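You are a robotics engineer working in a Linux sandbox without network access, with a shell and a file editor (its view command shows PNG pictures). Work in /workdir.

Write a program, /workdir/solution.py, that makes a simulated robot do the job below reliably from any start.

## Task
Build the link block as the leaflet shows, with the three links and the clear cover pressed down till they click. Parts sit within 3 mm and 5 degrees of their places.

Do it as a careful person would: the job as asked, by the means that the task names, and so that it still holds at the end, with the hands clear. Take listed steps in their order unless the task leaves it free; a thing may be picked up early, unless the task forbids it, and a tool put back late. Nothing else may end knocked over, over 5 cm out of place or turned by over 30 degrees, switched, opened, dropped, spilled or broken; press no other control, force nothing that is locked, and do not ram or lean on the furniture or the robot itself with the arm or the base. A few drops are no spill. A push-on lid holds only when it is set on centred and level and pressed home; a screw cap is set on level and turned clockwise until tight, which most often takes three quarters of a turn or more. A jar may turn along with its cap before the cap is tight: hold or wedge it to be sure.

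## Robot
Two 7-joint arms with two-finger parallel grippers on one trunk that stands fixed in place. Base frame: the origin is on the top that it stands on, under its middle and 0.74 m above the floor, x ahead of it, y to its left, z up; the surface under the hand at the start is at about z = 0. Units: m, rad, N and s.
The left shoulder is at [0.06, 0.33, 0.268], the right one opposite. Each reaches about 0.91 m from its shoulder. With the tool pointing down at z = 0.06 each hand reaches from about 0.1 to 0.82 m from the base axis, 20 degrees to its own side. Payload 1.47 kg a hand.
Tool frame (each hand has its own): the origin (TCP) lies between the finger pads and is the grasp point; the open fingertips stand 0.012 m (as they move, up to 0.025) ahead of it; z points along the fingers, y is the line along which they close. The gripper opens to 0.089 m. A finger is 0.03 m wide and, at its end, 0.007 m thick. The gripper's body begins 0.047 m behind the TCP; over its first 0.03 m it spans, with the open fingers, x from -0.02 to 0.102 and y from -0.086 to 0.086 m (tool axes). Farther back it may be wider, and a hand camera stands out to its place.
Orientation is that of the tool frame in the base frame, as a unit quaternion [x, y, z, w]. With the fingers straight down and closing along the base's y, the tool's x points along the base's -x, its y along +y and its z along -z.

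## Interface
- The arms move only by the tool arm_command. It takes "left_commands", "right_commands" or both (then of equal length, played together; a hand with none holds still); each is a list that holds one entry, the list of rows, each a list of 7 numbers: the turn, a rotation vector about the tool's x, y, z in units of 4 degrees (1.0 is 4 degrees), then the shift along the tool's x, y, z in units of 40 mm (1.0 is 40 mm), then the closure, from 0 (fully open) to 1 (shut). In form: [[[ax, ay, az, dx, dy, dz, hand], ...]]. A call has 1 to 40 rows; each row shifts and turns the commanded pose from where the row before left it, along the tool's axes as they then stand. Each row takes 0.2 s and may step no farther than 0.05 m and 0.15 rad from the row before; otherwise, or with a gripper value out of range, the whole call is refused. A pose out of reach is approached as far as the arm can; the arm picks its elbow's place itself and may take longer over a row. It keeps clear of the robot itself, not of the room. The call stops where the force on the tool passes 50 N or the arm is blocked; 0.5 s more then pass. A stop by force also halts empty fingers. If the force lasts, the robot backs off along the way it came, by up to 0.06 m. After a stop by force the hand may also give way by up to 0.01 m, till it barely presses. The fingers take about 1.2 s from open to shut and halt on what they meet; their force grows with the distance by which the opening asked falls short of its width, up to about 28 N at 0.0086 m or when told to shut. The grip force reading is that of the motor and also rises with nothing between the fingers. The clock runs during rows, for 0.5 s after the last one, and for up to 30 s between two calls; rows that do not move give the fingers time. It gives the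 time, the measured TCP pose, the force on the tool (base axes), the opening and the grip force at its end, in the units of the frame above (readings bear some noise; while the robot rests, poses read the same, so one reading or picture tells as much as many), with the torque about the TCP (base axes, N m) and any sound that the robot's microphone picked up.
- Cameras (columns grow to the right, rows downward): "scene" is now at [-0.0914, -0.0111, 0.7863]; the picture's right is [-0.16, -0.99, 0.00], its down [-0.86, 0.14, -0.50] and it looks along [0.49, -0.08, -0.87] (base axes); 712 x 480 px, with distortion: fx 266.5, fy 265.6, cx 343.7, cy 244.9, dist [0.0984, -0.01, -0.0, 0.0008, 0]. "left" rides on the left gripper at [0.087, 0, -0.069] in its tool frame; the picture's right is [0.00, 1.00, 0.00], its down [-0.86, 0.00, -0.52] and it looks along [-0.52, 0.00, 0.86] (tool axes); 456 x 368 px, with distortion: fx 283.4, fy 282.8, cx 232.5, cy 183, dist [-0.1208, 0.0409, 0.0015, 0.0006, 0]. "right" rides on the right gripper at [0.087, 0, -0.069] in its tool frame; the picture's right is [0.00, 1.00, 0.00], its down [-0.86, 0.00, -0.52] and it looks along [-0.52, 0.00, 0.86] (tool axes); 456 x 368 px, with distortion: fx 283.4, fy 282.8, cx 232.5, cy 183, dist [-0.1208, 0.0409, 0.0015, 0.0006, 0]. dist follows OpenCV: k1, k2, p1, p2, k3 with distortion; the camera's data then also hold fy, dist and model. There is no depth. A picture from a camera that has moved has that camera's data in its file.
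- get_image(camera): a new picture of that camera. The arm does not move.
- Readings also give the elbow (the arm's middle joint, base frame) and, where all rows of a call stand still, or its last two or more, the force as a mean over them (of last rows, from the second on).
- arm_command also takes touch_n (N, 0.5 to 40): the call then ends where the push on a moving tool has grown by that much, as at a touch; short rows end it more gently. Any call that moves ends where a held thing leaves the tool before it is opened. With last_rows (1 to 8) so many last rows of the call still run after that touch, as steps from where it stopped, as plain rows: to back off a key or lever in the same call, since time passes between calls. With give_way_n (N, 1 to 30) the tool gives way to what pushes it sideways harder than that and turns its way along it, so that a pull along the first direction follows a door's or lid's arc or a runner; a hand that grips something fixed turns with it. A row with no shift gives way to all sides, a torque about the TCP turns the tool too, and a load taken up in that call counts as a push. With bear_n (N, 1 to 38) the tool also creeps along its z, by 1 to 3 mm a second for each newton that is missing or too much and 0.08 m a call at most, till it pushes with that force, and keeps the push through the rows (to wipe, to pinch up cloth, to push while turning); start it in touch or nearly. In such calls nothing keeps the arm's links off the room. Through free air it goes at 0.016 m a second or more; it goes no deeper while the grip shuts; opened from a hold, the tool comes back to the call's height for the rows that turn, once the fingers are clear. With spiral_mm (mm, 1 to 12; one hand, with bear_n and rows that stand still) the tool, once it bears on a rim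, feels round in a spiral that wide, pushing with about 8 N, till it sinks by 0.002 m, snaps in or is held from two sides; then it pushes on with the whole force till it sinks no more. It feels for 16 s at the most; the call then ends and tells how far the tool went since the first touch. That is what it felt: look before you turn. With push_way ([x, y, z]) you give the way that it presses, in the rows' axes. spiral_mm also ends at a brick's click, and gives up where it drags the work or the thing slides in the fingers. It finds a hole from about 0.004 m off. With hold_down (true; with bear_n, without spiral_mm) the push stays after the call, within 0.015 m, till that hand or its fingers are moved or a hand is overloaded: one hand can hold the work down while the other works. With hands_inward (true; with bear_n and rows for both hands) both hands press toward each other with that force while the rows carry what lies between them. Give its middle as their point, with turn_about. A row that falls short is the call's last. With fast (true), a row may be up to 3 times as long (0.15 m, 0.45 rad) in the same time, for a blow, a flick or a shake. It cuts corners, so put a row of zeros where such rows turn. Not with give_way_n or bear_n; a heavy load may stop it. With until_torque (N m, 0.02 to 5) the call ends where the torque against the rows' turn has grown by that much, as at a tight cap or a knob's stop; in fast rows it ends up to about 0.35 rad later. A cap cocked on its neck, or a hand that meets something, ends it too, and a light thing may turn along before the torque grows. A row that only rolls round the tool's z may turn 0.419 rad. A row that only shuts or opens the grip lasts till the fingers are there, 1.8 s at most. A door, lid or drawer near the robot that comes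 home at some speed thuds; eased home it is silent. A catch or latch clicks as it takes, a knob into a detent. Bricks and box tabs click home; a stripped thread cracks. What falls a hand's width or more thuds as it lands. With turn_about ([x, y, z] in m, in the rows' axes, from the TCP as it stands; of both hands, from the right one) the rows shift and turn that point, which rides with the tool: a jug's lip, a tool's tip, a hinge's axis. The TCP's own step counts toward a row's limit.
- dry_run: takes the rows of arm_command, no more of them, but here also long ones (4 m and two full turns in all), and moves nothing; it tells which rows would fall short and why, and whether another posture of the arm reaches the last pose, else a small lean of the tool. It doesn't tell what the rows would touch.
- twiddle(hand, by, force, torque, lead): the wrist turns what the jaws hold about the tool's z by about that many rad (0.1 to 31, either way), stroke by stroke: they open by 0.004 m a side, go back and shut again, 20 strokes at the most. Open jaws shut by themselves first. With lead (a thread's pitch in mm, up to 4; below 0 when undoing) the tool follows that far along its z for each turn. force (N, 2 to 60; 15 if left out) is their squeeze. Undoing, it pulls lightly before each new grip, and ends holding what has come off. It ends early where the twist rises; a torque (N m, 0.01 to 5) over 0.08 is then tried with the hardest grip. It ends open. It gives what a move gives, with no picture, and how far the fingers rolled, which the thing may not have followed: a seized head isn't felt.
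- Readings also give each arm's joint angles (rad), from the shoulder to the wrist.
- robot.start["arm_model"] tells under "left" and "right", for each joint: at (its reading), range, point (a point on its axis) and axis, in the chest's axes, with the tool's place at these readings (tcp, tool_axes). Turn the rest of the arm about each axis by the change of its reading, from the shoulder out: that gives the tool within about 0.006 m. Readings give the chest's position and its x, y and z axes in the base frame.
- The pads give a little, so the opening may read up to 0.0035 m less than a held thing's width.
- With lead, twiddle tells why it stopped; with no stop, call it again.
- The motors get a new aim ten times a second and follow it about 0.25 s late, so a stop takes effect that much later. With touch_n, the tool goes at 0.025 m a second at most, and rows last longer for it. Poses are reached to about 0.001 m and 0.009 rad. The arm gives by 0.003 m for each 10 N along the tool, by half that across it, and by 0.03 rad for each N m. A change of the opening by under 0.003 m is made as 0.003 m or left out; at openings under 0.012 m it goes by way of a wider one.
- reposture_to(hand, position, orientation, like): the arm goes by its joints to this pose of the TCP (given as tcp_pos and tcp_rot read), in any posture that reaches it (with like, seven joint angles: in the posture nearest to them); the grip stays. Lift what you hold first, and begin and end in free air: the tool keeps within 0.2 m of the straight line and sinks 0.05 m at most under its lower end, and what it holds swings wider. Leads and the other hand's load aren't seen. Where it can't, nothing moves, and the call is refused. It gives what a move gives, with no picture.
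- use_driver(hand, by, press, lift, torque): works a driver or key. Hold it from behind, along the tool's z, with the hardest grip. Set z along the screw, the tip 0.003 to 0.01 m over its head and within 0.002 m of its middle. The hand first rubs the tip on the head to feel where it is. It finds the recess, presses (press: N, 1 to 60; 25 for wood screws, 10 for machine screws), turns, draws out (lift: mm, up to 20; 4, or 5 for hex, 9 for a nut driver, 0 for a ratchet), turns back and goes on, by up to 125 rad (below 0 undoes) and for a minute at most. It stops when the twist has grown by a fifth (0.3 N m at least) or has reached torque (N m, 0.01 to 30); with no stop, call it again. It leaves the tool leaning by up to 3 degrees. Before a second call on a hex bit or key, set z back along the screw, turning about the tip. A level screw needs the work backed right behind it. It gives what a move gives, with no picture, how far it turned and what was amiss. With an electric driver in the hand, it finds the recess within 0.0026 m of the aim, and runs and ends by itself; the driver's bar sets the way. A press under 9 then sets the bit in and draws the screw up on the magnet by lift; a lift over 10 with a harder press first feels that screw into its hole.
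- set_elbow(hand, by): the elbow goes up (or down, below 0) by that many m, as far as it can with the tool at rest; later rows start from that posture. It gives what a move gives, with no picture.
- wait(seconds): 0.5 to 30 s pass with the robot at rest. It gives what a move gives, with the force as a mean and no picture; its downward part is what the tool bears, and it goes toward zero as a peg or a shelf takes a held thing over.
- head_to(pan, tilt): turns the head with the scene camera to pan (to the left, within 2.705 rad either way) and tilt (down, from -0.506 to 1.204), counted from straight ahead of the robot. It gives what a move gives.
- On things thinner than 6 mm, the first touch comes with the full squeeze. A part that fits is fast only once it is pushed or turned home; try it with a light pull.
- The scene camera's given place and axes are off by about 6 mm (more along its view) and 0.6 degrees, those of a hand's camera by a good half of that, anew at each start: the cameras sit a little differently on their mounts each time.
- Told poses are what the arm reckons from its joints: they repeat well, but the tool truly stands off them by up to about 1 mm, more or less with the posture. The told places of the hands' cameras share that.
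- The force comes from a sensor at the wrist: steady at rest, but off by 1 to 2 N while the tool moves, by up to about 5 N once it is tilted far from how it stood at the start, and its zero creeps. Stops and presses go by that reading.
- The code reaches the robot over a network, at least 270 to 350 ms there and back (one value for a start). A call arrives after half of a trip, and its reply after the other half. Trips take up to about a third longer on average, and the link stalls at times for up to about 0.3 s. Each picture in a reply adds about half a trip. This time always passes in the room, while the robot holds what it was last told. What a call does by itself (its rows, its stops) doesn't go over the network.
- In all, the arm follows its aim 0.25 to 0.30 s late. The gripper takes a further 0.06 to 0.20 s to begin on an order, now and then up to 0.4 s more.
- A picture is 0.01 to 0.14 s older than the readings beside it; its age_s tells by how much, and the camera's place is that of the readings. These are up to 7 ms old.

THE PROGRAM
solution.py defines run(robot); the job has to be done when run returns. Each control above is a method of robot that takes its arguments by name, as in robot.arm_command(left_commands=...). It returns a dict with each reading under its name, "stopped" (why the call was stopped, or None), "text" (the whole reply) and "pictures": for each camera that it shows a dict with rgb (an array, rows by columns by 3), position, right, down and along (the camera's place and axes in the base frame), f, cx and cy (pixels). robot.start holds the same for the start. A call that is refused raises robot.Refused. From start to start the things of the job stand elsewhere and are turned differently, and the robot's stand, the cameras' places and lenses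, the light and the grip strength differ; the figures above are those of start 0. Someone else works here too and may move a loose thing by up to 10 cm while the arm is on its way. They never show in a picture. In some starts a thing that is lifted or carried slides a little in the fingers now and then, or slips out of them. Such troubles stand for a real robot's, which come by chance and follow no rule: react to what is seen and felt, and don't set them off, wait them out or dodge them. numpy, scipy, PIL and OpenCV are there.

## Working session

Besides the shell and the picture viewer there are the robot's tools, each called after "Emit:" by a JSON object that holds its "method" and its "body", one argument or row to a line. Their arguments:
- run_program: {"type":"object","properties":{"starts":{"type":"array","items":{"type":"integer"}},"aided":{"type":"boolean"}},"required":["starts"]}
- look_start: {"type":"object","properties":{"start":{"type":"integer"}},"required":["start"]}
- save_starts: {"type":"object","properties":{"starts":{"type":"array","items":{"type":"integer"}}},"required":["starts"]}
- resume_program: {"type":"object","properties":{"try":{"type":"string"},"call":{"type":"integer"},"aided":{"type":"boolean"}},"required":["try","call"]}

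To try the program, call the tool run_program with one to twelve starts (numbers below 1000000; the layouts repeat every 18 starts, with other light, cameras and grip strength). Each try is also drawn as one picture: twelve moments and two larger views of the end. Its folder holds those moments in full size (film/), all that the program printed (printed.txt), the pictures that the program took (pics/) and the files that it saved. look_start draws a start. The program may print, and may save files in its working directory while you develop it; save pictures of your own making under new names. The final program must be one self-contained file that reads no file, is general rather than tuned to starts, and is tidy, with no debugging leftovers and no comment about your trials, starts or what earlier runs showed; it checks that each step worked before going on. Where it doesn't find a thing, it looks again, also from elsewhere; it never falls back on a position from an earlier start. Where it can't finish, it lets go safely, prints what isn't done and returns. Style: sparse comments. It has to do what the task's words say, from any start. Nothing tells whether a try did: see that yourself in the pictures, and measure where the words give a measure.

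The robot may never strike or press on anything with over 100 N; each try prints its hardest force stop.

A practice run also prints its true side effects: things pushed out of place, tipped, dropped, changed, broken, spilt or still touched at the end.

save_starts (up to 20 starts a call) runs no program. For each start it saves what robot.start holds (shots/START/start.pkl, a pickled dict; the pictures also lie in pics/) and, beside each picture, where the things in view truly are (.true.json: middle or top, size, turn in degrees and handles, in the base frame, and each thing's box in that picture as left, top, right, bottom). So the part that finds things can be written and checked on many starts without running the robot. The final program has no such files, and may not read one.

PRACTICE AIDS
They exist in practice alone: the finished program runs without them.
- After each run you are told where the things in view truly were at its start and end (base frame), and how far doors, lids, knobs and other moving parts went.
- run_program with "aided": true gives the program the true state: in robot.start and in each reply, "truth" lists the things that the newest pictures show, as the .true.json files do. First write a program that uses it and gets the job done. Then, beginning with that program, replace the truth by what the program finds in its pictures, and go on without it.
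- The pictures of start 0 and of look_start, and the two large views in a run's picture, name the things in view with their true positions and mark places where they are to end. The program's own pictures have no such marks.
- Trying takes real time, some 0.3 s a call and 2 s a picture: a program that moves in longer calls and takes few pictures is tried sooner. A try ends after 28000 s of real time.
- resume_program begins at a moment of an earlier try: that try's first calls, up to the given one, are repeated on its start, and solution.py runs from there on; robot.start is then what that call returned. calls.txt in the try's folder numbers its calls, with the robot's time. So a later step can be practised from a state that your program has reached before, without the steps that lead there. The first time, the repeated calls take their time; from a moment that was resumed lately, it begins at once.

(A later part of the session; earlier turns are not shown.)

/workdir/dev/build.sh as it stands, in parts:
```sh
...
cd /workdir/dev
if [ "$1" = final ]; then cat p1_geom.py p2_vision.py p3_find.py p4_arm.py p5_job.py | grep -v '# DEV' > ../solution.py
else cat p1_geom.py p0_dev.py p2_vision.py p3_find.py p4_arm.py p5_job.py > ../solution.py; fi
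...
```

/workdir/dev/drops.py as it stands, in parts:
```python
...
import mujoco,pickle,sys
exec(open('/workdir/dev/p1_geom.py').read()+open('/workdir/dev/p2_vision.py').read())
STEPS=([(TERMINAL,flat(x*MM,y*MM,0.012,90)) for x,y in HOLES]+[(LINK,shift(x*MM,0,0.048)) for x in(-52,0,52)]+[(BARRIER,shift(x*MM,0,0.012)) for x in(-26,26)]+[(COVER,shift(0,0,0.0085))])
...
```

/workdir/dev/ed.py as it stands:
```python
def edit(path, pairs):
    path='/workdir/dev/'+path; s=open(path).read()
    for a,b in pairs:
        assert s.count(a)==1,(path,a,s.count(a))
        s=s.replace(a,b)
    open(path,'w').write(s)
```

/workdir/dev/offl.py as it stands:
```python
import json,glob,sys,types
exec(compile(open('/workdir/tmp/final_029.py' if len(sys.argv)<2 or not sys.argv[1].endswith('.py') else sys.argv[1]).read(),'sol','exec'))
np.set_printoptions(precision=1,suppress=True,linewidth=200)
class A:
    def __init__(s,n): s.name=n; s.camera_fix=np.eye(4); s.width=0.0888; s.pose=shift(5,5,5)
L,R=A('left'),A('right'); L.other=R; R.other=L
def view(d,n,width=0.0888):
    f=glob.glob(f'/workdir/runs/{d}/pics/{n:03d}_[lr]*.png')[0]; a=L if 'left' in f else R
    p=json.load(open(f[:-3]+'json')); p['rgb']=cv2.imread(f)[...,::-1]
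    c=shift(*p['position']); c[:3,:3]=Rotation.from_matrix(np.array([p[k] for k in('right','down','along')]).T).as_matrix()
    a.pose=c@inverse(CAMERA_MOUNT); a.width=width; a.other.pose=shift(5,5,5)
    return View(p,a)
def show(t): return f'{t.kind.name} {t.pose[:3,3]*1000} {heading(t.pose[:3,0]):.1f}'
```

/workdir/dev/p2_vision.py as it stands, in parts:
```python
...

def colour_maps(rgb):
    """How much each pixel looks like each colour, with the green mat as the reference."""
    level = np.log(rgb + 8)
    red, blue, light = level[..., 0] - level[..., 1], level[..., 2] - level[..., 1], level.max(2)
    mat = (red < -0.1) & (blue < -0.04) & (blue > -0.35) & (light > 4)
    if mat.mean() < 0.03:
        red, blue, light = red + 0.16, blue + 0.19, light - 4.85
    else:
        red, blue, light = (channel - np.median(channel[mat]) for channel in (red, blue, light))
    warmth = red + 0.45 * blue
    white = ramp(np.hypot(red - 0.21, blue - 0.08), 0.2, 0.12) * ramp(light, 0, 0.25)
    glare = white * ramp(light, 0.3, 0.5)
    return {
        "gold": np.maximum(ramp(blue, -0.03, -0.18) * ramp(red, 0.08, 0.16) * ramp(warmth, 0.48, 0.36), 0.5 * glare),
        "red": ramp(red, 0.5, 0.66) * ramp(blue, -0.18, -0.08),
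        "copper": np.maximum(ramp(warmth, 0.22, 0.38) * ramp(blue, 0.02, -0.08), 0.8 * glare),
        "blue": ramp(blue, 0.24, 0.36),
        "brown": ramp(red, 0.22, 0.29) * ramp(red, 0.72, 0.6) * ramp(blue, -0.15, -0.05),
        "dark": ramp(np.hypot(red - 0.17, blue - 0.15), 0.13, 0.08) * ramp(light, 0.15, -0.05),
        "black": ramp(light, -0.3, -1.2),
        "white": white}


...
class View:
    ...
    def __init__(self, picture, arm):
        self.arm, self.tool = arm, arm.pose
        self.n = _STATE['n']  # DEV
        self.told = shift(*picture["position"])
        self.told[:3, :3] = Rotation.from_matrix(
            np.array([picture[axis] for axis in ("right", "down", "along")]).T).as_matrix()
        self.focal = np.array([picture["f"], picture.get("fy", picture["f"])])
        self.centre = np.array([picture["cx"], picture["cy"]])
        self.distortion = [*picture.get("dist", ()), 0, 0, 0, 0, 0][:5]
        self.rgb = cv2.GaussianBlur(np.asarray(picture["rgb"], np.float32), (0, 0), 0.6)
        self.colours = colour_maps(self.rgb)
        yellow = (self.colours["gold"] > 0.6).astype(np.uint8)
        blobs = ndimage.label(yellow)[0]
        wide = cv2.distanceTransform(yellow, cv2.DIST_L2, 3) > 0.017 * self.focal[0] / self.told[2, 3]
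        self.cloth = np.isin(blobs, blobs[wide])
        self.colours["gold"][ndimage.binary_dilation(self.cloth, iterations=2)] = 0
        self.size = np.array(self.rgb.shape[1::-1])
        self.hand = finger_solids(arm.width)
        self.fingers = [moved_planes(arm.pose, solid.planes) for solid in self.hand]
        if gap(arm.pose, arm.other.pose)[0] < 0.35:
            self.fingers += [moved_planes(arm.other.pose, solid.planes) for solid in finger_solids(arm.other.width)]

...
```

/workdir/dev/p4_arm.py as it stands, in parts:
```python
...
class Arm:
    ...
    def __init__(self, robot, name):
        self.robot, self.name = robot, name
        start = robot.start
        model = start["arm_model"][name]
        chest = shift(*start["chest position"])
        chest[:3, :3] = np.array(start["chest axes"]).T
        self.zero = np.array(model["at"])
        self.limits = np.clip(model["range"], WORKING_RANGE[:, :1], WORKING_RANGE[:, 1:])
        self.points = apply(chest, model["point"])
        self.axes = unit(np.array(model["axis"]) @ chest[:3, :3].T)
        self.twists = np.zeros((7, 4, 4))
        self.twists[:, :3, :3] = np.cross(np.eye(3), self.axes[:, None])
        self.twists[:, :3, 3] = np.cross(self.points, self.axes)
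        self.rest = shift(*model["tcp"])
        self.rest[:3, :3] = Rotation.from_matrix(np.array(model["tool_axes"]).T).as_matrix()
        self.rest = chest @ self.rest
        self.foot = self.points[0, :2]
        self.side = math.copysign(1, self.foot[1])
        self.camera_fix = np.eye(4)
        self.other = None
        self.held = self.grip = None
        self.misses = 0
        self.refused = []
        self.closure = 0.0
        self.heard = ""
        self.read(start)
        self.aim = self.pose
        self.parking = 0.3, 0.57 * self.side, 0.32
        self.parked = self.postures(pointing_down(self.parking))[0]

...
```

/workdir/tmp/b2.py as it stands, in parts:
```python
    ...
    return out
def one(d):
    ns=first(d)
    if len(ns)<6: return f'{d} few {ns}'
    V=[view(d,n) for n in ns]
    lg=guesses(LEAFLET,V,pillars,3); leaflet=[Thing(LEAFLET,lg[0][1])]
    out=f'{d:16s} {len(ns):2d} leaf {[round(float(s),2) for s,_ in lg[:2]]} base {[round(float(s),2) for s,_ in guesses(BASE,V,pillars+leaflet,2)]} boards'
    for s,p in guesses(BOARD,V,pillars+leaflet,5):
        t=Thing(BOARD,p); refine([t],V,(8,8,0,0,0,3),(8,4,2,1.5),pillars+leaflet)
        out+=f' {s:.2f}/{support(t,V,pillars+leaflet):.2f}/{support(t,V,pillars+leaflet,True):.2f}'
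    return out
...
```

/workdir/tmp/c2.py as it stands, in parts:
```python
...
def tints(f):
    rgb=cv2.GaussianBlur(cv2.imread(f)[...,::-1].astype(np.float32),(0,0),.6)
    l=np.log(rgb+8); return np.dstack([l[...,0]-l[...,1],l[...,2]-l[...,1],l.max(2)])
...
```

View /workdir/tmp/v.png

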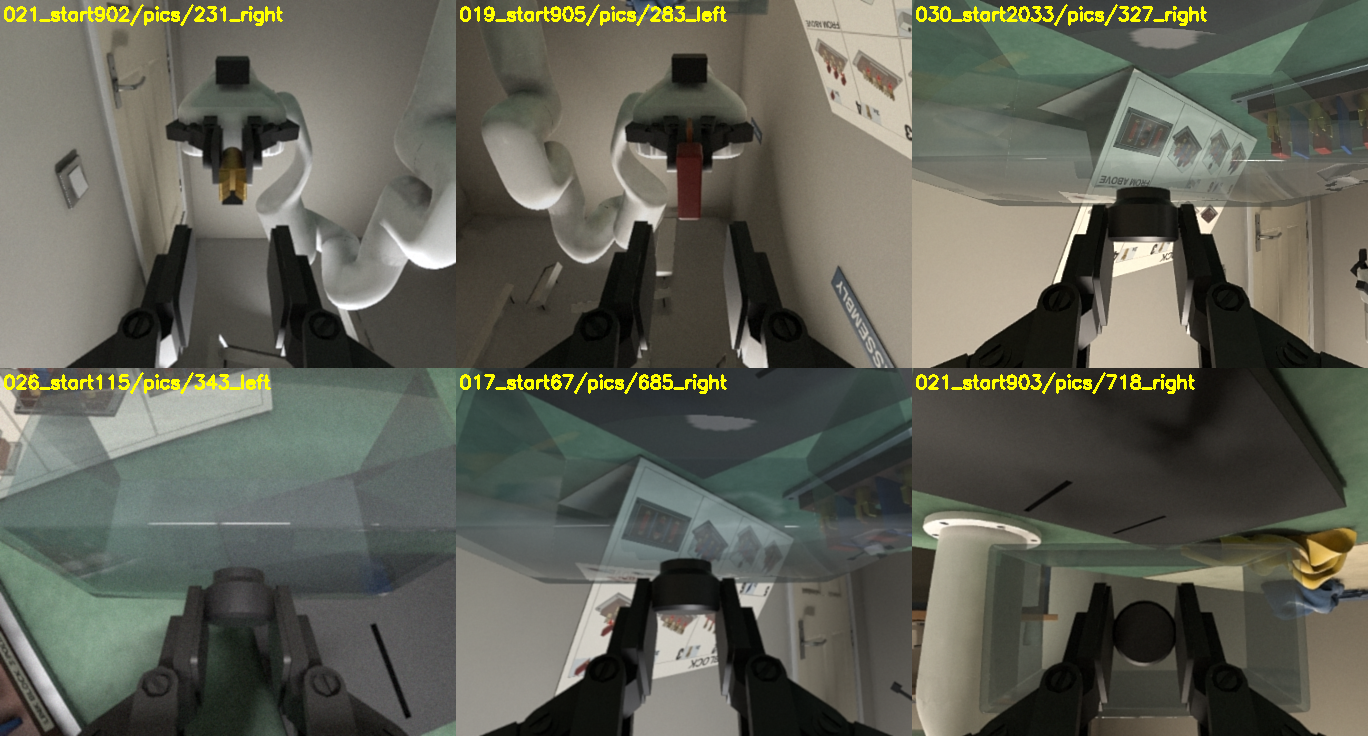

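```bash
cd /workdir; cat dev/ed.py; cd dev; python - <<'E'
from ed import edit
edit('p2_vision.py',[('''def colour_maps(rgb):
    """How much each pixel looks like each colour, with the green mat as the reference."""
    level = np.log(rgb + 8)
    red, blue, light = level[..., 0] - level[..., 1], level[..., 2] - level[..., 1], level.max(2)
    mat = (red < -0.1) & (blue < -0.04) & (blue > -0.35) & (light > 4)
    if mat.mean() < 0.03:
        red, blue, light = red + 0.16, blue + 0.19, light - 4.85
    else:
        red, blue, light = (channel - np.median(channel[mat]) for channel in (red, blue, light))
    warmth''','''def tints_of(rgb):
    """Each pixel's red and blue over its green, and its brightness, as logarithms."""
    level = np.log(rgb + 8)
    return np.dstack([level[..., 0] - level[..., 1], level[..., 2] - level[..., 1], level.max(2)])


def mat_tint(tints, near=None):
    """The green mat's tint in a picture: near the one given, or else near that of the greenest pixels."""
    lit = tints[(tints[..., 2] > 4) & (tints[..., 1] < 0.05)]
    if near is None:
        near = mat_tint(tints, np.median(lit[lit[:, 0] <= np.percentile(lit[:, 0], 8)], 0))
    mat = lit[np.linalg.norm(lit[:, :2] - near[:2], axis=1) < 0.08]
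    return np.median(mat, 0) if mat.size > 0.03 * tints.size else near


def colour_maps(tints):
    """How much each pixel looks like each colour, from its tint over that of the mat."""
    red, blue, light = np.ascontiguousarray(tints.transpose(2, 0, 1))
    warmth'''),
('''        self.colours = colour_maps(self.rgb)
''','''        tints = tints_of(self.rgb)
        if arm.mat is None:
            arm.mat = mat_tint(tints)
        self.colours = colour_maps(tints - mat_tint(tints, arm.mat))
''')])
edit('p4_arm.py',[('''        self.camera_fix = np.eye(4)
        self.other = None
''','''        self.camera_fix = np.eye(4)
        self.other = self.mat = None
''')])
E
cd ..; cat dev/p1_geom.py dev/p2_vision.py dev/p3_find.py dev/p4_arm.py dev/p5_job.py | grep -v '# DEV' > tmp/cand.py
sed -i "s/s.name=n;/s.name=n; s.mat=None;/" dev/offl.py; sed -i "s/^def one(d):/def one(d):\n    L.mat=R.mat=None/" tmp/b2.py
OMP_NUM_THREADS=1 OPENBLAS_NUM_THREADS=1 python tmp/b2.py tmp/cand.py | cut -c1-105
```

```text
def edit(path, pairs):
    path='/workdir/dev/'+path; s=open(path).read()
    for a,b in pairs:
        assert s.count(a)==1,(path,a,s.count(a))
        s=s.replace(a,b)
    open(path,'w').write(s)
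015_start55      10 leaf [0.86, 0.59] base [0.65, 0.13] boards 0.86/0.40/0.37 0.60/0.38/0.33 0.37/0.08/0.
015_start56      10 leaf [0.88, 0.61] base [0.82, 0.27] boards 0.90/0.57/0.56 0.77/0.35/0.25 0.22/0.06/0.
015_start58      10 leaf [0.74, 0.5] base [0.64, 0.28] boards 0.84/0.51/0.48 0.73/0.46/0.46 0.24/0.11/0.0
015_start60      10 leaf [0.83, 0.59] base [0.72, 0.29] boards 0.82/0.41/0.30 0.73/0.43/0.43 0.26/0.18/0.
015_start61      10 leaf [0.83, 0.54] base [0.64, 0.19] boards 0.76/0.48/0.47 0.65/0.39/0.33 0.28/0.07/0.
015_start63      10 leaf [0.79, 0.51] base [0.65, 0.19] boards 0.68/0.34/0.29 0.63/0.33/0.32 0.29/0.09/0.
015_start64      10 leaf [0.86, 0.59] base [0.65, 0.29] boards 0.86/0.60/0.56 0.70/0.45/0.46 0.24/0.08/0.
015_start65      10 leaf [0.87, 0.5] base [0.71, 0.23] boards 0.81/0.50/0.46 0.80/0.43/0.35 0.27/0.05/0.0
015_start67      10 leaf [0.84, 0.6] base [0.65, 0.18] boards 0.64/0.32/0.29 0.61/0.29/0.27 0.34/0.05/0.0
015_start68      10 leaf [0.89, 0.57] base [0.72, 0.11] boards 0.90/0.61/0.52 0.73/0.49/0.42 0.33/0.11/0.
017_start56      10 leaf [0.89, 0.63] base [0.82, 0.27] boards 0.90/0.56/0.54 0.77/0.34/0.23 0.23/0.06/0.
017_start58      10 leaf [0.75, 0.52] base [0.64, 0.28] boards 0.84/0.51/0.48 0.73/0.46/0.46 0.24/0.10/0.
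017_start63      10 leaf [0.8, 0.52] base [0.65, 0.19] boards 0.67/0.34/0.30 0.65/0.33/0.32 0.30/0.11/0.0
017_start64      10 leaf [0.86, 0.59] base [0.66, 0.28] boards 0.86/0.59/0.55 0.70/0.46/0.48 0.24/0.08/0.
017_start67      10 leaf [0.85, 0.6] base [0.64, 0.17] boards 0.64/0.32/0.28 0.62/0.29/0.26 0.34/0.05/0.0
017_start74      10 leaf [0.9, 0.65] base [0.72, 0.28] boards 0.82/0.52/0.43 0.76/0.49/0.28 0.22/0.09/0.0
018_start75      10 leaf [0.77, 0.55] base [0.67, 0.13] boards 0.80/0.47/0.46 0.64/0.40/0.40 0.34/0.08/0.
018_start82      10 leaf [0.86, 0.58] base [0.74, 0.28] boards 0.85/0.55/0.46 0.84/0.54/0.53 0.24/0.07/0.
018_start85      10 leaf [0.84, 0.62] base [0.69, 0.18] boards 0.67/0.39/0.36 0.66/0.36/0.26 0.34/0.04/0.
018_start86      10 leaf [0.91, 0.63] base [0.72, 0.1] boards 0.76/0.47/0.47 0.72/0.35/0.36 0.34/0.09/0.0
019_start900     10 leaf [0.76, 0.55] base [0.63, 0.17] boards 0.83/0.45/0.37 0.63/0.34/0.33 0.35/0.09/0.
019_start905     10 leaf [0.84, 0.53] base [0.72, 0.12] boards 0.81/0.44/0.35 0.60/0.40/0.28 0.35/0.09/0.
019_start912     10 leaf [0.89, 0.62] base [0.64, 0.11] boards 0.77/0.48/0.46 0.70/0.34/0.29 0.36/0.22/0.
021_start901     10 leaf [0.9, 0.62] base [0.65, 0.12] boards 0.66/0.45/0.39 0.63/0.39/0.35 0.35/0.07/0.0
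021_start902     10 leaf [0.82, 0.66] base [0.79, 0.31] boards 0.78/0.43/0.39 0.77/0.46/0.37 0.31/0.21/0.
021_start903     10 leaf [0.83, 0.57] base [0.7, 0.15] boards 0.78/0.48/0.46 0.77/0.49/0.36 0.36/0.11/0.0
021_start906     10 leaf [0.84, 0.65] base [0.67, 0.28] boards 0.74/0.33/0.31 0.72/0.39/0.39 0.28/0.22/0.
025_start108     10 leaf [0.83, 0.53] base [0.74, 0.1] boards 0.81/0.44/0.33 0.72/0.58/0.47 0.37/0.08/0.0
025_start111     10 leaf [0.76, 0.56] base [0.75, 0.13] boards 0.78/0.38/0.33 0.77/0.43/0.39 0.32/0.06/0.
025_start117     10 leaf [0.85, 0.54] base [0.69, 0.19] boards 0.84/0.47/0.41 0.65/0.36/0.35 0.30/0.05/0.
025_start119     10 leaf [0.84, 0.53] base [0.71, 0.22] boards 0.83/0.53/0.52 0.81/0.42/0.40 0.27/0.10/0.
026_start109     10 leaf [0.92, 0.59] base [0.73, 0.2] boards 0.88/0.60/0.55 0.69/0.43/0.40 0.37/0.08/0.0
026_start110     10 leaf [0.82, 0.59] base [0.74, 0.3] boards 0.78/0.41/0.38 0.77/0.37/0.30 0.27/0.19/0.1
026_start114     10 leaf [0.86, 0.58] base [0.78, 0.27] boards 0.87/0.59/0.54 0.72/0.34/0.26 0.30/0.24/0.
026_start115     10 leaf [0.83, 0.57] base [0.69, 0.16] boards 0.78/0.47/0.47 0.72/0.34/0.28 0.30/0.09/0.
026_start116     10 leaf [0.85, 0.61] base [0.68, 0.1] boards 0.70/0.40/0.37 0.68/0.36/0.35 0.34/0.11/0.1
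026_start123     10 leaf [0.85, 0.56] base [0.67, 0.1] boards 0.80/0.44/0.37 0.76/0.41/0.43 0.33/0.06/0.0
026_start124     10 leaf [0.88, 0.59] base [0.71, 0.25] boards 0.76/0.52/0.44 0.70/0.38/0.36 0.35/0.11/0.
026_start125     10 leaf [0.94, 0.59] base [0.72, 0.25] boards 0.84/0.54/0.51 0.72/0.64/0.53 0.32/0.21/0.
027_start907     10 leaf [0.78, 0.54] base [0.69, 0.17] boards 0.78/0.48/0.47 0.66/0.48/0.41 0.29/0.09/0.
027_start910     10 leaf [0.86, 0.61] base [0.72, 0.28] boards 0.84/0.50/0.49 0.78/0.48/0.48 0.21/0.05/0.
028_start908     10 leaf [0.8, 0.61] base [0.7, 0.09] boards 0.79/0.45/0.36 0.68/0.35/0.31 0.36/0.09/0.08
028_start914     10 leaf [0.78, 0.59] base [0.74, 0.09] boards 0.88/0.55/0.49 0.73/0.40/0.35 0.33/0.06/0.
029_start1017    10 leaf [0.79, 0.54] base [0.58, 0.18] boards 0.66/0.35/0.32 0.65/0.34/0.28 0.30/0.10/0.
029_start1026    10 leaf [0.8, 0.53] base [0.78, 0.11] boards 0.76/0.38/0.38 0.70/0.42/0.42 0.38/0.08/0.0
029_start1029    10 leaf [0.77, 0.51] base [0.77, 0.11] boards 0.89/0.51/0.49 0.82/0.46/0.44 0.33/0.10/0.
029_start1032    10 leaf [0.73, 0.57] base [0.73, 0.3] boards 0.74/0.39/0.37 0.73/0.38/0.30 0.31/0.15/0.1
029_start1042    10 leaf [0.82, 0.61] base [0.74, 0.22] boards 0.75/0.44/0.40 0.70/0.33/0.28 0.34/0.08/0.
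029_start202     10 leaf [0.76, 0.5] base [0.69, 0.26] boards 0.82/0.48/0.49 0.75/0.44/0.40 0.27/0.17/0.1
029_start203     10 leaf [0.86, 0.55] base [0.77, 0.11] boards 0.73/0.55/0.51 0.72/0.39/0.37 0.36/0.15/0.
029_start208     10 leaf [0.82, 0.59] base [0.65, 0.26] boards 0.82/0.40/0.38 0.71/0.38/0.33 0.23/0.10/0.
029_start210     10 leaf [0.81, 0.61] base [0.69, 0.15] boards 0.81/0.52/0.44 0.71/0.44/0.41 0.32/0.08/0.
029_start211     10 leaf [0.84, 0.58] base [0.59, 0.18] boards 0.65/0.43/0.35 0.59/0.27/0.25 0.33/0.20/0.
029_start212     10 leaf [0.77, 0.52] base [0.69, 0.1] boards 0.81/0.41/0.37 0.71/0.31/0.31 0.33/0.12/0.1
030_start2016    10 leaf [0.77, 0.56] base [0.62, 0.12] boards 0.68/0.38/0.25 0.57/0.38/0.35 0.36/0.07/0.
030_start2019    10 leaf [0.78, 0.58] base [0.68, 0.2] boards 0.80/0.45/0.41 0.76/0.49/0.46 0.32/0.11/0.1
030_start2020    10 leaf [0.71, 0.54] base [0.61, 0.27] boards 0.76/0.47/0.45 0.68/0.42/0.39 0.26/0.19/0.
030_start2021    10 leaf [0.86, 0.28] base [0.71, 0.16] boards 0.73/0.41/0.37 0.60/0.27/0.24 0.37/0.13/0.
030_start2024    10 leaf [0.85, 0.57] base [0.71, 0.11] boards 0.74/0.46/0.41 0.71/0.40/0.32 0.35/0.09/0.
030_start2025    10 leaf [0.74, 0.5] base [0.6, 0.2] boards 0.69/0.42/0.40 0.64/0.33/0.27 0.29/0.06/0.03 
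030_start2028    10 leaf [0.9, 0.61] base [0.7, 0.12] boards 0.88/0.60/0.57 0.72/0.41/0.36 0.29/0.12/0.12
030_start2029    10 leaf [0.89, 0.59] base [0.7, 0.19] boards 0.74/0.47/0.38 0.72/0.38/0.32 0.34/0.06/0.0
030_start2030    10 leaf [0.71, 0.58] base [0.7, 0.12] boards 0.73/0.41/0.39 0.73/0.40/0.29 0.32/0.07/0.0
030_start2031    10 leaf [0.79, 0.55] base [0.7, 0.09] boards 0.82/0.48/0.45 0.81/0.40/0.41 0.31/0.10/0.0
030_start2032    10 leaf [0.79, 0.56] base [0.59, 0.26] boards 0.68/0.46/0.41 0.53/0.31/0.24 0.32/0.09/0.
030_start2033    10 leaf [0.71, 0.59] base [0.61, 0.2] boards 0.62/0.36/0.29 0.58/0.31/0.25 0.34/0.10/0.1
```

```bash
cd /workdir; for f in runs/02[5-9]*/notes.txt; do awk -v f=$f '/take barrier/{b=1} /take (terminal|link|cover)/{b=0} b&&/touch/{printf "%s touch %s %s", substr(f,6,14),$1,$3; n=0; on=1} b&&/bears/{n++} b&&on&&/(seated|press|load|set down|TROUBLE)/{print "  bears:",n,$2,$3; on=0}' $f; done | awk '$4>3'; sed -n '/^3[4-9][0-9]\/\|^4[0-3][0-9]\//p' runs/029_start1026/notes.txt | cut -c1-170
```

```text
025_start119/n touch 365/832 20.0  bears: 15 load (-0.2
025_start119/n touch 393/897 18.5  bears: 15 load (-0.6
026_start110/n touch 222/476 15.5  bears: 15 load (1.0
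026_start114/n touch 346/805 17.0  bears: 8 press 0.9
026_start115/n touch 245/546 22.1  bears: 0 press 6.0
026_start124/n touch 264/556 15.8  bears: 1 press -0.3
026_start125/n touch 340/769 19.0  bears: 6 press 6.7
027_start910/n touch 326/754 3.3  bears: 0 press 3.2
029_start1026/ touch 354/862 24.2  bears: 15 load (-1.3
029_start1026/ touch 381/929 17.5  bears: 15 load (-0.6
029_start1026/ touch 409/995 16.9  bears: 15 set down
029_start1026/ touch 508/1266 15.4  bears: 12 press -0.6
029_start1029/ touch 373/905 6.5  bears: 0 press 6.1
029_start1032/ touch 223/483 5.0  bears: 0 press 4.3
029_start1042/ touch 258/561 15.5  bears: 0 press -0.4
029_start210/n touch 220/476 16.0  bears: 10 press 0.1
029_start211/n touch 247/530 15.7  bears: 5 press -0.5
029_start212/n touch 297/723 5.9  bears: 0 press 5.7
029_start212/n touch 321/781 5.6  bears: 0 press 5.3
341/832 take barrier right T4+ [ 312. -476.   41.]
344/840   part (-0.5 1.1 0.0|0.0 0.0 0.5) 1.29
347/846   grip w 4.0 (0.2 0.0 0.6|-0.1 -0.1 -0.0) [ 0.5 -0.1  0.6]
352/856   base (0.5 -0.9 0.0|0.0 0.0 -0.0) 0.69
354/862   touch 24.2 (-0.0 -0.3 24.2|0.0 -0.0 0.2) [0.2 0.1 0.8]
355/864    bears 36 [-0.5  0.8  2.6] -0.1 [-25.9   0.2]
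356/867    bears 15 [0.6 0.3 4.2] -0.4 [-24.6  -0.1]
357/870    bears 13 [-0.4  0.1  2.7] -0.2 [-28.3   0.2]
358/872    bears 17 [-0.8  0.3  5. ] -0.5 [-26.7   0.3]
359/875    bears -7 [ 1.  -0.2  3.1] -0.2 [-26.2  -0.7]
360/877    bears 15 [-0.1  0.3  3.6] -0.2 [-26.5  -0.6]
361/879    bears -8 [ 1.  -0.1  3.4] -0.2 [-26.3  -1. ]
362/882    bears 16 [-0.1  1.1  2.9] -0.4 [-23.8  -0.9]
363/885    bears -5 [ 0.1 -0.3  3. ] -0.6 [-28.2  -1.5]
364/887    bears -12 [0.3 0.2 3.2] -0.6 [-26.2  -1.2]
365/890    bears -7 [-0.4 -0.2  5.5] -0.6 [-26.4   0.1]
366/892    bears 2 [-0.2  0.7  3.5] -0.4 [-25.8   0.8]
367/894    bears -2 [0.  0.3 3.5] -0.3 [-25.6   0.1]
368/897    bears 0 [0.  0.4 3.6] -0.6 [-23.1  -0.2]
369/901    bears -2 [-0.4  0.   3.2] -0.7 [-28.5   0.3]
373/906   base (-0.0 -0.0 0.0|0.0 0.0 0.0) 0.68
376/914   base (-0.1 1.8 0.0|0.0 0.0 -0.2) 0.53
376/914   load (-1.3 -0.1 6.1|-0.0 -0.7 -0.0) 1.37 0
380/927   above (-0.8 -0.1 -0.4|-0.1 -0.0 0.1)
381/929   touch 17.5 (0.4 0.6 17.5|0.1 -0.3 0.2) [0.3 0.1 1.4]
382/931    bears 15 [-0.2  0.7  3.2] -0.3 [-26.2   0.4]
383/933    bears 28 [ 0.7 -0.3  3. ] -0.4 [-24.3  -0.5]
384/936    bears 23 [-0.4 -0.2  3.4] -0.2 [-28.1   0. ]
385/939    bears 25 [0.  0.5 3.6] -0.2 [-26.8  -0.2]
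386/941    bears -0 [ 1.  -0.5  3.6] -0.5 [-26.3  -1.3]
387/944    bears 24 [-0.5  0.7  4. ] -0.2 [-25.8  -0.5]
388/946    bears 15 [ 0.7 -0.2  3.5] -0.4 [-25.9  -1.3]
389/948    bears 26 [-0.6  0.9  5.1] -0.4 [-24.3  -1.6]
390/952    bears 18 [-0.5 -0.3  3.9] -0.5 [-28.   -1.8]
391/954    bears 5 [-0.4  0.5  5.1] -0.6 [-26.4  -1.5]
392/956    bears -30 [ 1.  -0.8  3.4] -0.3 [-25.9  -2.6]
393/959    bears 2 [-0.3  0.2  3.6] -0.4 [-25.7  -2. ]
394/961    bears -24 [ 0.9 -0.6  3.6] -0.4 [-25.8  -2.6]
395/964    bears 7 [-0.2  0.5  3.6] -0.5 [-23.1  -2.8]
396/967    bears -2 [-0.1 -0.7  3.5] -0.4 [-28.6  -2.8]
401/974   base (0.0 0.0 0.0|0.0 0.0 -0.0) 0.65
404/981   base (0.4 2.1 0.0|0.0 0.0 -0.2) 0.58
404/981   load (-0.6 -0.1 -0.4|-0.0 -0.4 0.0) 1.29 0
408/994   above (0.1 -1.2 1.3|0.1 0.0 0.3)
409/995   touch 16.9 (0.3 1.3 16.9|-0.0 -0.4 -0.2) [0.  0.  1.9]
410/997    bears 10 [-0.1  0.1  3.5] 0.0 [-27.1  -0.9]
411/1000    bears 20 [-0.4  0.6  3.2] 0.1 [-24.5  -0.7]
412/1003    bears 9 [-0.2 -0.6  3. ] 0.0 [-29.1  -1.1]
413/1006    bears 26 [-0.5  0.8  3.3] 0.0 [-26.8  -0.5]
414/1008    bears -13 [ 0.7 -0.5  3.2] -0.2 [-26.7  -2.1]
415/1010    bears 28 [-0.8  0.4  3.5] 0.1 [-26.3  -1. ]
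416/1012    bears -4 [ 0.6 -0.3  3.3] -0.1 [-26.2  -1.7]
417/1015    bears 16 [-0.2  0.6  3.1] 0.3 [-24.7  -1.8]
418/1018    bears 27 [-0.5 -0.3  3.2] 0.0 [-28.7  -2.1]
419/1021    bears 13 [-0.1  0.1  3.1] -0.1 [-26.3  -2.2]
420/1023    bears -11 [ 1.  -0.6  3. ] -0.1 [-26.2  -2.6]
421/1025    bears 20 [-0.1  0.   3.5] -0.1 [-26.3  -2.6]
422/1028    bears 2 [ 0.2 -0.3  3.1] 0.1 [-26.1  -3.5]
423/1030    bears 21 [-0.2  0.4  3.5] -0.1 [-23.5  -3.3]
424/1034    bears 31 [-0.9  0.4  3.2] -0.1 [-29.1  -2.8]
426/1038 set down right [ 440.2 -199.8   94.2] [-0.0, 0.02, -1.0]
428/1044   touch 0.6
437/1063   examined barrier 3 1.45 ('(-10.5 -0.9 0.7|125.4 0.8 128.9)', [467.0, -201.0, 2.0], [1.0, 0.01, 0.03])
437/1063 take barrier right T4- [ 315. -385.   41.]
```

```bash
cd /workdir; cat dev/exp4.py; head -60 runs/023*/notes.txt | cut -c1-160 | tail -40; sed -n '/^3[0-4][0-9]\//p' runs/029_start1026/notes.txt | cut -c1-150; sed -n 1,12p runs/029_start1026/notes.txt | cut -c1-200; sed -n 330,348p runs/029_start1026/log.txt | cut -c1-200; sed -n 330,345p runs/029_start1026/calls.txt
```

```text
def run(robot):
    j = Job(Logged(robot))
    for arm in j.arms: arm.move(raised(arm.aim, max(0.01, 0.33 - arm.aim[2, 3])))
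    STEPS[:] = STEPS[9:]
    j.survey(); step = STEPS[0]
    errors = [(0, 2.5), (0, -4), (1.6, 0), (-2.2, 0), (1.5, 3), (-1.5, -2), (0, 6)]
    if HOOK(43): errors = [(-a, -b) for a, b in errors]
    for ex, ey in errors:
        try:
            for _ in range(6):
                if j.stale: j.survey()
                if j.holder(): break
                j.fetch(step)
            arm = j.holder(); note('ERROR', ex, ey)
            place = j.seat_way(arm, arm.grip, BARRIER, step.pose)[1]
            arm.held.pose = arm.held.pose @ shift(ex * MM, ey * MM)
            ok = j.insert(arm, place); note('RESULT', ok)
            if not ok:
                arm.held.pose = arm.held.pose @ shift(-ex * MM, -ey * MM); note('AGAIN', j.insert(arm, place))
            v = arm.look(); j.check_base(v); note('SEATED', j.check_seated(step, [v]))
            j.loose.append(Thing(BARRIER, j.base.pose @ step.pose, False))
        except Trouble as e:
            note('TROUBLE', e); j.recover(); j.stale = True
83/230   seated (-0.1 -0.1 1.8|0.0 0.0 0.0) 1.52
83/230 SEATED True
83/230 take barrier right T4+ [325. -13.  49.]
87/240   part (-0.1 0.0 0.0|0.0 0.0 0.2) 1.6
90/245   grip w 4.0 (-0.1 -0.2 -0.3|0.1 0.1 0.2) [-0.1 -0.6 -0.1]
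91/246 ERROR -1.6 0
93/247   base (-0.2 0.0 0.0|0.0 0.0 0.1) 0.77
95/252   above (-0.4 -0.1 -0.2|-0.1 -0.0 -0.0)
96/253   touch 15.2 (0.5 0.4 15.2|-0.1 -0.0 -0.2) [-0.1 -0.4 -0.4]
98/257   press -0.4 [-1.9 -3.4 13.7] 
101/262 RESULT True
102/262   base (-0.0 0.4 0.0|0.0 0.0 0.0) 0.75
102/262   seated (1.0 0.1 6.6|0.0 0.0 0.0) 1.31
108/278   examined barrier 3 1.7 ('(0.1 -0.1 -0.2|-0.8 1.7 -0.2)', [326.0, -12.0, 49.0], [-0.03, -0.0, 1.0])
108/278 SEATED True
108/278 take barrier right T4+ [325. -12.  49.]
111/286   part (2.2 0.8 0.0|0.0 0.0 0.5) 1.38
114/292   grip w 4.4 (-0.2 0.3 0.1|0.3 0.4 0.4) [-1.7 -1.   0. ]
115/293 ERROR 2.2 0
117/294   base (0.1 -0.5 0.0|0.0 0.0 -0.1) 0.76
119/298   above (-0.2 -0.3 0.7|-0.1 0.1 -0.1)
120/300   touch 16.0 (0.2 -0.0 16.0|0.0 0.0 -0.1) [-0.2 -0.5  0.5]
121/302    bears 14 [-1.5 -0.1  4.7] -0.1 [-27.6  -0.2]
122/304    bears -10 [-0.2  0.6  1. ] -1.1 [-25.6  -1.1]
124/310   press -0.3 [ 1.2 -2.7 13.2] 
127/315 RESULT True
128/315   base (-0.0 0.3 0.0|0.0 0.0 -0.0) 0.75
128/315   seated (-0.8 -0.2 -5.0|0.0 0.0 0.0) 1.44
134/330   examined barrier 3 1.75 ('(0.5 -0.2 -0.1|0.7 -1.9 -0.1)', [325.0, -13.0, 49.0], [0.03, -0.0, 1.0])
134/330 SEATED True
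134/330 take barrier right T4+ [325. -13.  49.]
137/338   part (-1.7 -1.0 0.0|0.0 0.0 -1.4) 1.33
140/344   grip w 4.0 (-0.2 0.7 0.5|-0.4 0.3 -0.6) [ 1.1  0.3 -0.5]
141/345 ERROR -1.5 -3
143/346   base (0.0 -0.1 0.0|0.0 0.0 0.1) 0.78
145/351   above (0.6 -0.1 0.1|0.1 -0.0 -0.1)
146/352   touch 15.7 (0.1 0.8 15.7|0.1 -0.0 -0.1) [-0.4 -0.2  0.4]
147/354    bears 25 [ 0.1 -0.6  5.1] -0.2 [-24.    3.2]
148/357    bears 3 [-0.8  0.6  3.2] -0.1 [-22.5   3.5]
149/360    bears 24 [1.4 0.2 2.9] 0.0 [-26.6   3.3]
300/744   above (-0.7 0.4 0.5|-0.2 0.0 0.1)
301/746   touch 4.1 (0.3 0.2 4.1|-0.1 -0.0 0.1) [-0.6  0.4  1. ]
302/748   press 3.0 [-8.9 -5.2 23.7] snap
313/769   examined link 3 1.33 ('(-0.1 0.5 0.0|-0.0 0.0 0.3)', [188.0, 313.0, 7.0], [-1.0, 0.0, 0.0])
313/769 take link left S62-/30 [188. 313.   7.]
316/776   part (-0.1 0.2 -1.2|3.6 0.3 -0.8) 1.37
319/783   grip w 62.0 (0.1 0.2 0.0|0.0 0.1 0.1) [-1.1  0.1  0.5]
320/784 meeting cost 1.74 grip T14- [360. 150. 140.] [0.0, -0.87, -0.5]
326/799   offered (-0.5 -1.6 1.5|-0.5 0.0 0.1)
329/805   grip w 14.4 (0.5 1.4 0.2|-0.3 -0.1 -0.0) [0.1 1.6 3.1]
334/818   base (-1.5 0.2 0.0|0.0 0.0 0.1) 0.62
336/823   above (-0.5 0.5 -0.3|0.1 -0.0 -0.1)
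337/825   touch 1.2 (0.9 0.7 1.1|-0.3 -0.0 -0.1) [0.5 0.5 0.8]
338/827   press -0.3 [-9.6 -3.  22. ] snap
341/832 take barrier right T4+ [ 312. -476.   41.]
344/840   part (-0.5 1.1 0.0|0.0 0.0 0.5) 1.29
347/846   grip w 4.0 (0.2 0.0 0.6|-0.1 -0.1 -0.0) [ 0.5 -0.1  0.6]
30/72 calibrated right [-2.  -2.1 -1.8] [-0.19, 0.03, 0.04] 3 0.61
37/89 calibrated left [ 2.2 -2.9  3. ] [0.04, 0.12, 0.2] 3 0.78
37/89 label -2.67
37/89   base (-0.1 -2.0 0.0|0.0 0.0 0.1) 0.72
37/89 survey [('t', np.float64(1.51), [356.0, 10.0, 25.0], 0), ('t', np.float64(1.49), [317.0, 150.0, 29.0], 0), ('t', np.float64(1.47), [327.0, 293.0, 25.0], 0), ('t', np.float64(1.44), [216.0, 163.0
37/89 take terminal left T16- [317. 150.  29.]
41/129   part (-0.0 0.1 0.0|0.0 0.0 -0.3) 1.42
44/135   grip w 16.0 (-0.1 0.0 -0.9|0.1 0.1 0.3) [-0.5  0.1  0.3]
47/143   base (0.3 1.9 0.0|0.0 0.0 -0.1) 0.84
49/147   above (-0.7 -0.7 -0.4|0.1 -0.1 -0.2)
50/149   touch -0.6 (0.3 -0.4 -0.6|0.2 0.3 -0.2) [-2.5  2.4  6. ]
54/153   base (-0.1 0.2 0.0|0.0 0.0 -0.1) 0.73
330 arm_command {'left_commands': '1 rows sum [0.0, 0.0, 0.0, 0.0, 0.0, 0.0] c=0.17'} t=806.8 [359.8 150.2 140.5] q[0.05, -0.15, -0.07, 2.74, 1.26, 1.13, -2.52] w=74.0 F[-1.4  0.   0. ] 
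331 arm_command {'left_commands': '2 rows sum [0.0, 0.0, 0.0, -0.0, 0.0, -1.5] c=0.17'} t=808.0 [359.4 202.  170.5] q[-0.05, -0.23, -0.17, 2.71, 1.05, 1.26, -2.44] w=74.0 F[-1.2  0.5 -0.1] 
332 arm_command {'left_commands': '9 rows sum [0.04, -15.01, -0.07, -5.38, 1.48, -7.83] c=0.17'} t=810.8 [299.4 570.4 320.5] q[-0.48, -0.49, -0.24, 2.22, -0.12, 1.4, -2.23] w=74.0 F[-1.4  0.2 -0.1] 
333 reposture_to {'hand': 'right', 'position': [0.28, -0.19, 0.15], 'like': [0.51, -0.69, 0.06, 2.86, 0.04, 0.97, -2.06], 'orientation': [0.27, 0.96, -0.0, 0.0]} t=818.3 [ 277.5 -191.4  152.2] q[0.52,
334 get_image {'camera': 'right'}  
335 arm_command {'right_commands': '1 rows sum [-0.0, 0.0, -0.02, 0.03, -0.02, 0.1] c=1.00'} t=820.5 [ 275.9 -192.   148. ] q[0.52, -0.69, 0.05, 2.87, 0.04, 0.96, -2.05] w=14.0 F[0.4 0.1 0. ] 
336 arm_command {'right_commands': '7 rows sum [0.04, -0.01, 0.01, 0.01, 0.01, 0.87] c=1.00', 'touch_n': 6} t=822.7 [ 275.3 -190.8  113. ] q[0.53, -0.6, 0.05, 2.93, 0.04, 0.81, -2.05] w=14.0 F[0.2 0.1
337 arm_command {'right_commands': '6 rows sum [0.04, -0.01, -0.02, -0.02, -0.0, 0.59] c=1.00', 'touch_n': 10} t=825.1 [ 276.7 -190.6   94.4] q[0.53, -0.53, 0.06, 2.95, 0.03, 0.72, -2.04] w=14.0 F[0.5
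338 arm_command {'right_commands': '6 rows sum [0.0, 0.0, 0.0, 0.0, 0.0, 0.0] c=1.00', 'bear_n': 22, 'push_way': [0.01, 0.0, 1.0]} t=827.2 [ 276.6 -190.    92.9] q[0.53, -0.52, 0.06, 2.95, 0.03, 0.72,
339 arm_command {'right_commands': '1 rows sum [0.0, 0.0, 0.0, 0.0, 0.0, 0.0] c=0.75'} t=829.5 [ 276.6 -190.1   92.9] q[0.53, -0.52, 0.06, 2.95, 0.03, 0.72, -2.04] w=22.0 F[0.2 0.  0.5] 
340 arm_command {'right_commands': '3 rows sum [-0.03, 0.01, 0.0, -0.01, -0.63, -1.25] c=0.75'} t=831.0 [ 263.3 -213.1  135.4] q[0.51, -0.78, 0.02, 2.95, 0.0, 0.96, -2.07] w=22.0 F[0.3 0.1 0.5] 
341 arm_command {'right_commands': '1 rows sum [0.01, 0.03, 0.03, 0.01, 0.04, -0.19] c=0.75'} t=832.0 [ 263.7 -210.8  142.8] q[0.52, -0.78, 0.02, 2.93, 0.01, 0.99, -2.07] w=22.0 F[ 0.2  0.  -0.1] 
342 arm_command {'right_commands': '1 rows sum [0.0, 0.0, 0.0, 0.0, 0.0, 0.0] c=0.77'} t=834.0 [ 263.8 -210.9  142.7] q[0.52, -0.78, 0.02, 2.93, 0.01, 0.99, -2.07] w=18.8 F[ 0.1  0.  -0.1] 
343 reposture_to {'hand': 'right', 'position': [0.31, -0.48, 0.15], 'like': [-0.52, -0.53, -0.01, 2.76, -0.0, 0.92, 2.65], 'orientation': [0.01, 1.0, 0.0, 0.0]} t=840.4 [ 312.3 -475.5  153.1] q[-0.56,
344 get_image {'camera': 'right'}  
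345 arm_command {'right_commands': '1 rows sum [0.0, 0.0, -0.13, 0.01, 0.03, 0.62] c=0.77'} t=842.1 [ 311.8 -474.6  128.7] q[-0.56, -0.48, 0.04, 2.8, 0.03, 0.82, 2.62] w=18.8 F[0.2 0.1 0.1] 
346 arm_command {'right_commands': '8 rows sum [0.03, -0.0, 0.01, -0.0, 0.0, 0.89] c=0.77', 'touch_n': 7} t=844.6 [ 311.5 -474.4   92.1] q[-0.56, -0.38, 0.04, 2.85, 0.03, 0.67, 2.61] w=18.8 F[ 0.5 -0.
347 arm_command {'right_commands': '1 rows sum [0.0, 0.0, 0.0, 0.0, 0.0, 0.0] c=1.00'} t=846.2 [ 311.7 -474.5   92.4] q[-0.56, -0.38, 0.04, 2.85, 0.03, 0.67, 2.62] w=4.0 F[ 0.5 -0.1  0.6] 
348 arm_command {'right_commands': '1 rows sum [0.0, 0.0, 0.0, 0.0, 0.0, -1.12] c=1.00'} t=847.3 [ 311.7 -474.5  137.7] q[-0.53, -0.51, 0.01, 2.79, 0.01, 0.86, 2.63] w=4.0 F[ 0.5 -0.1  0.5] 
330 806.8 s arm_command
331 808.0 s arm_command
332 810.8 s arm_command
333 818.3 s reposture_to
334 818.6 s get_image
335 820.5 s arm_command
336 822.7 s arm_command
337 825.1 s arm_command
338 827.2 s arm_command
339 829.5 s arm_command
340 831.0 s arm_command
341 832.0 s arm_command
342 834.0 s arm_command
343 840.4 s reposture_to
344 840.8 s get_image
345 842.1 s arm_command
```

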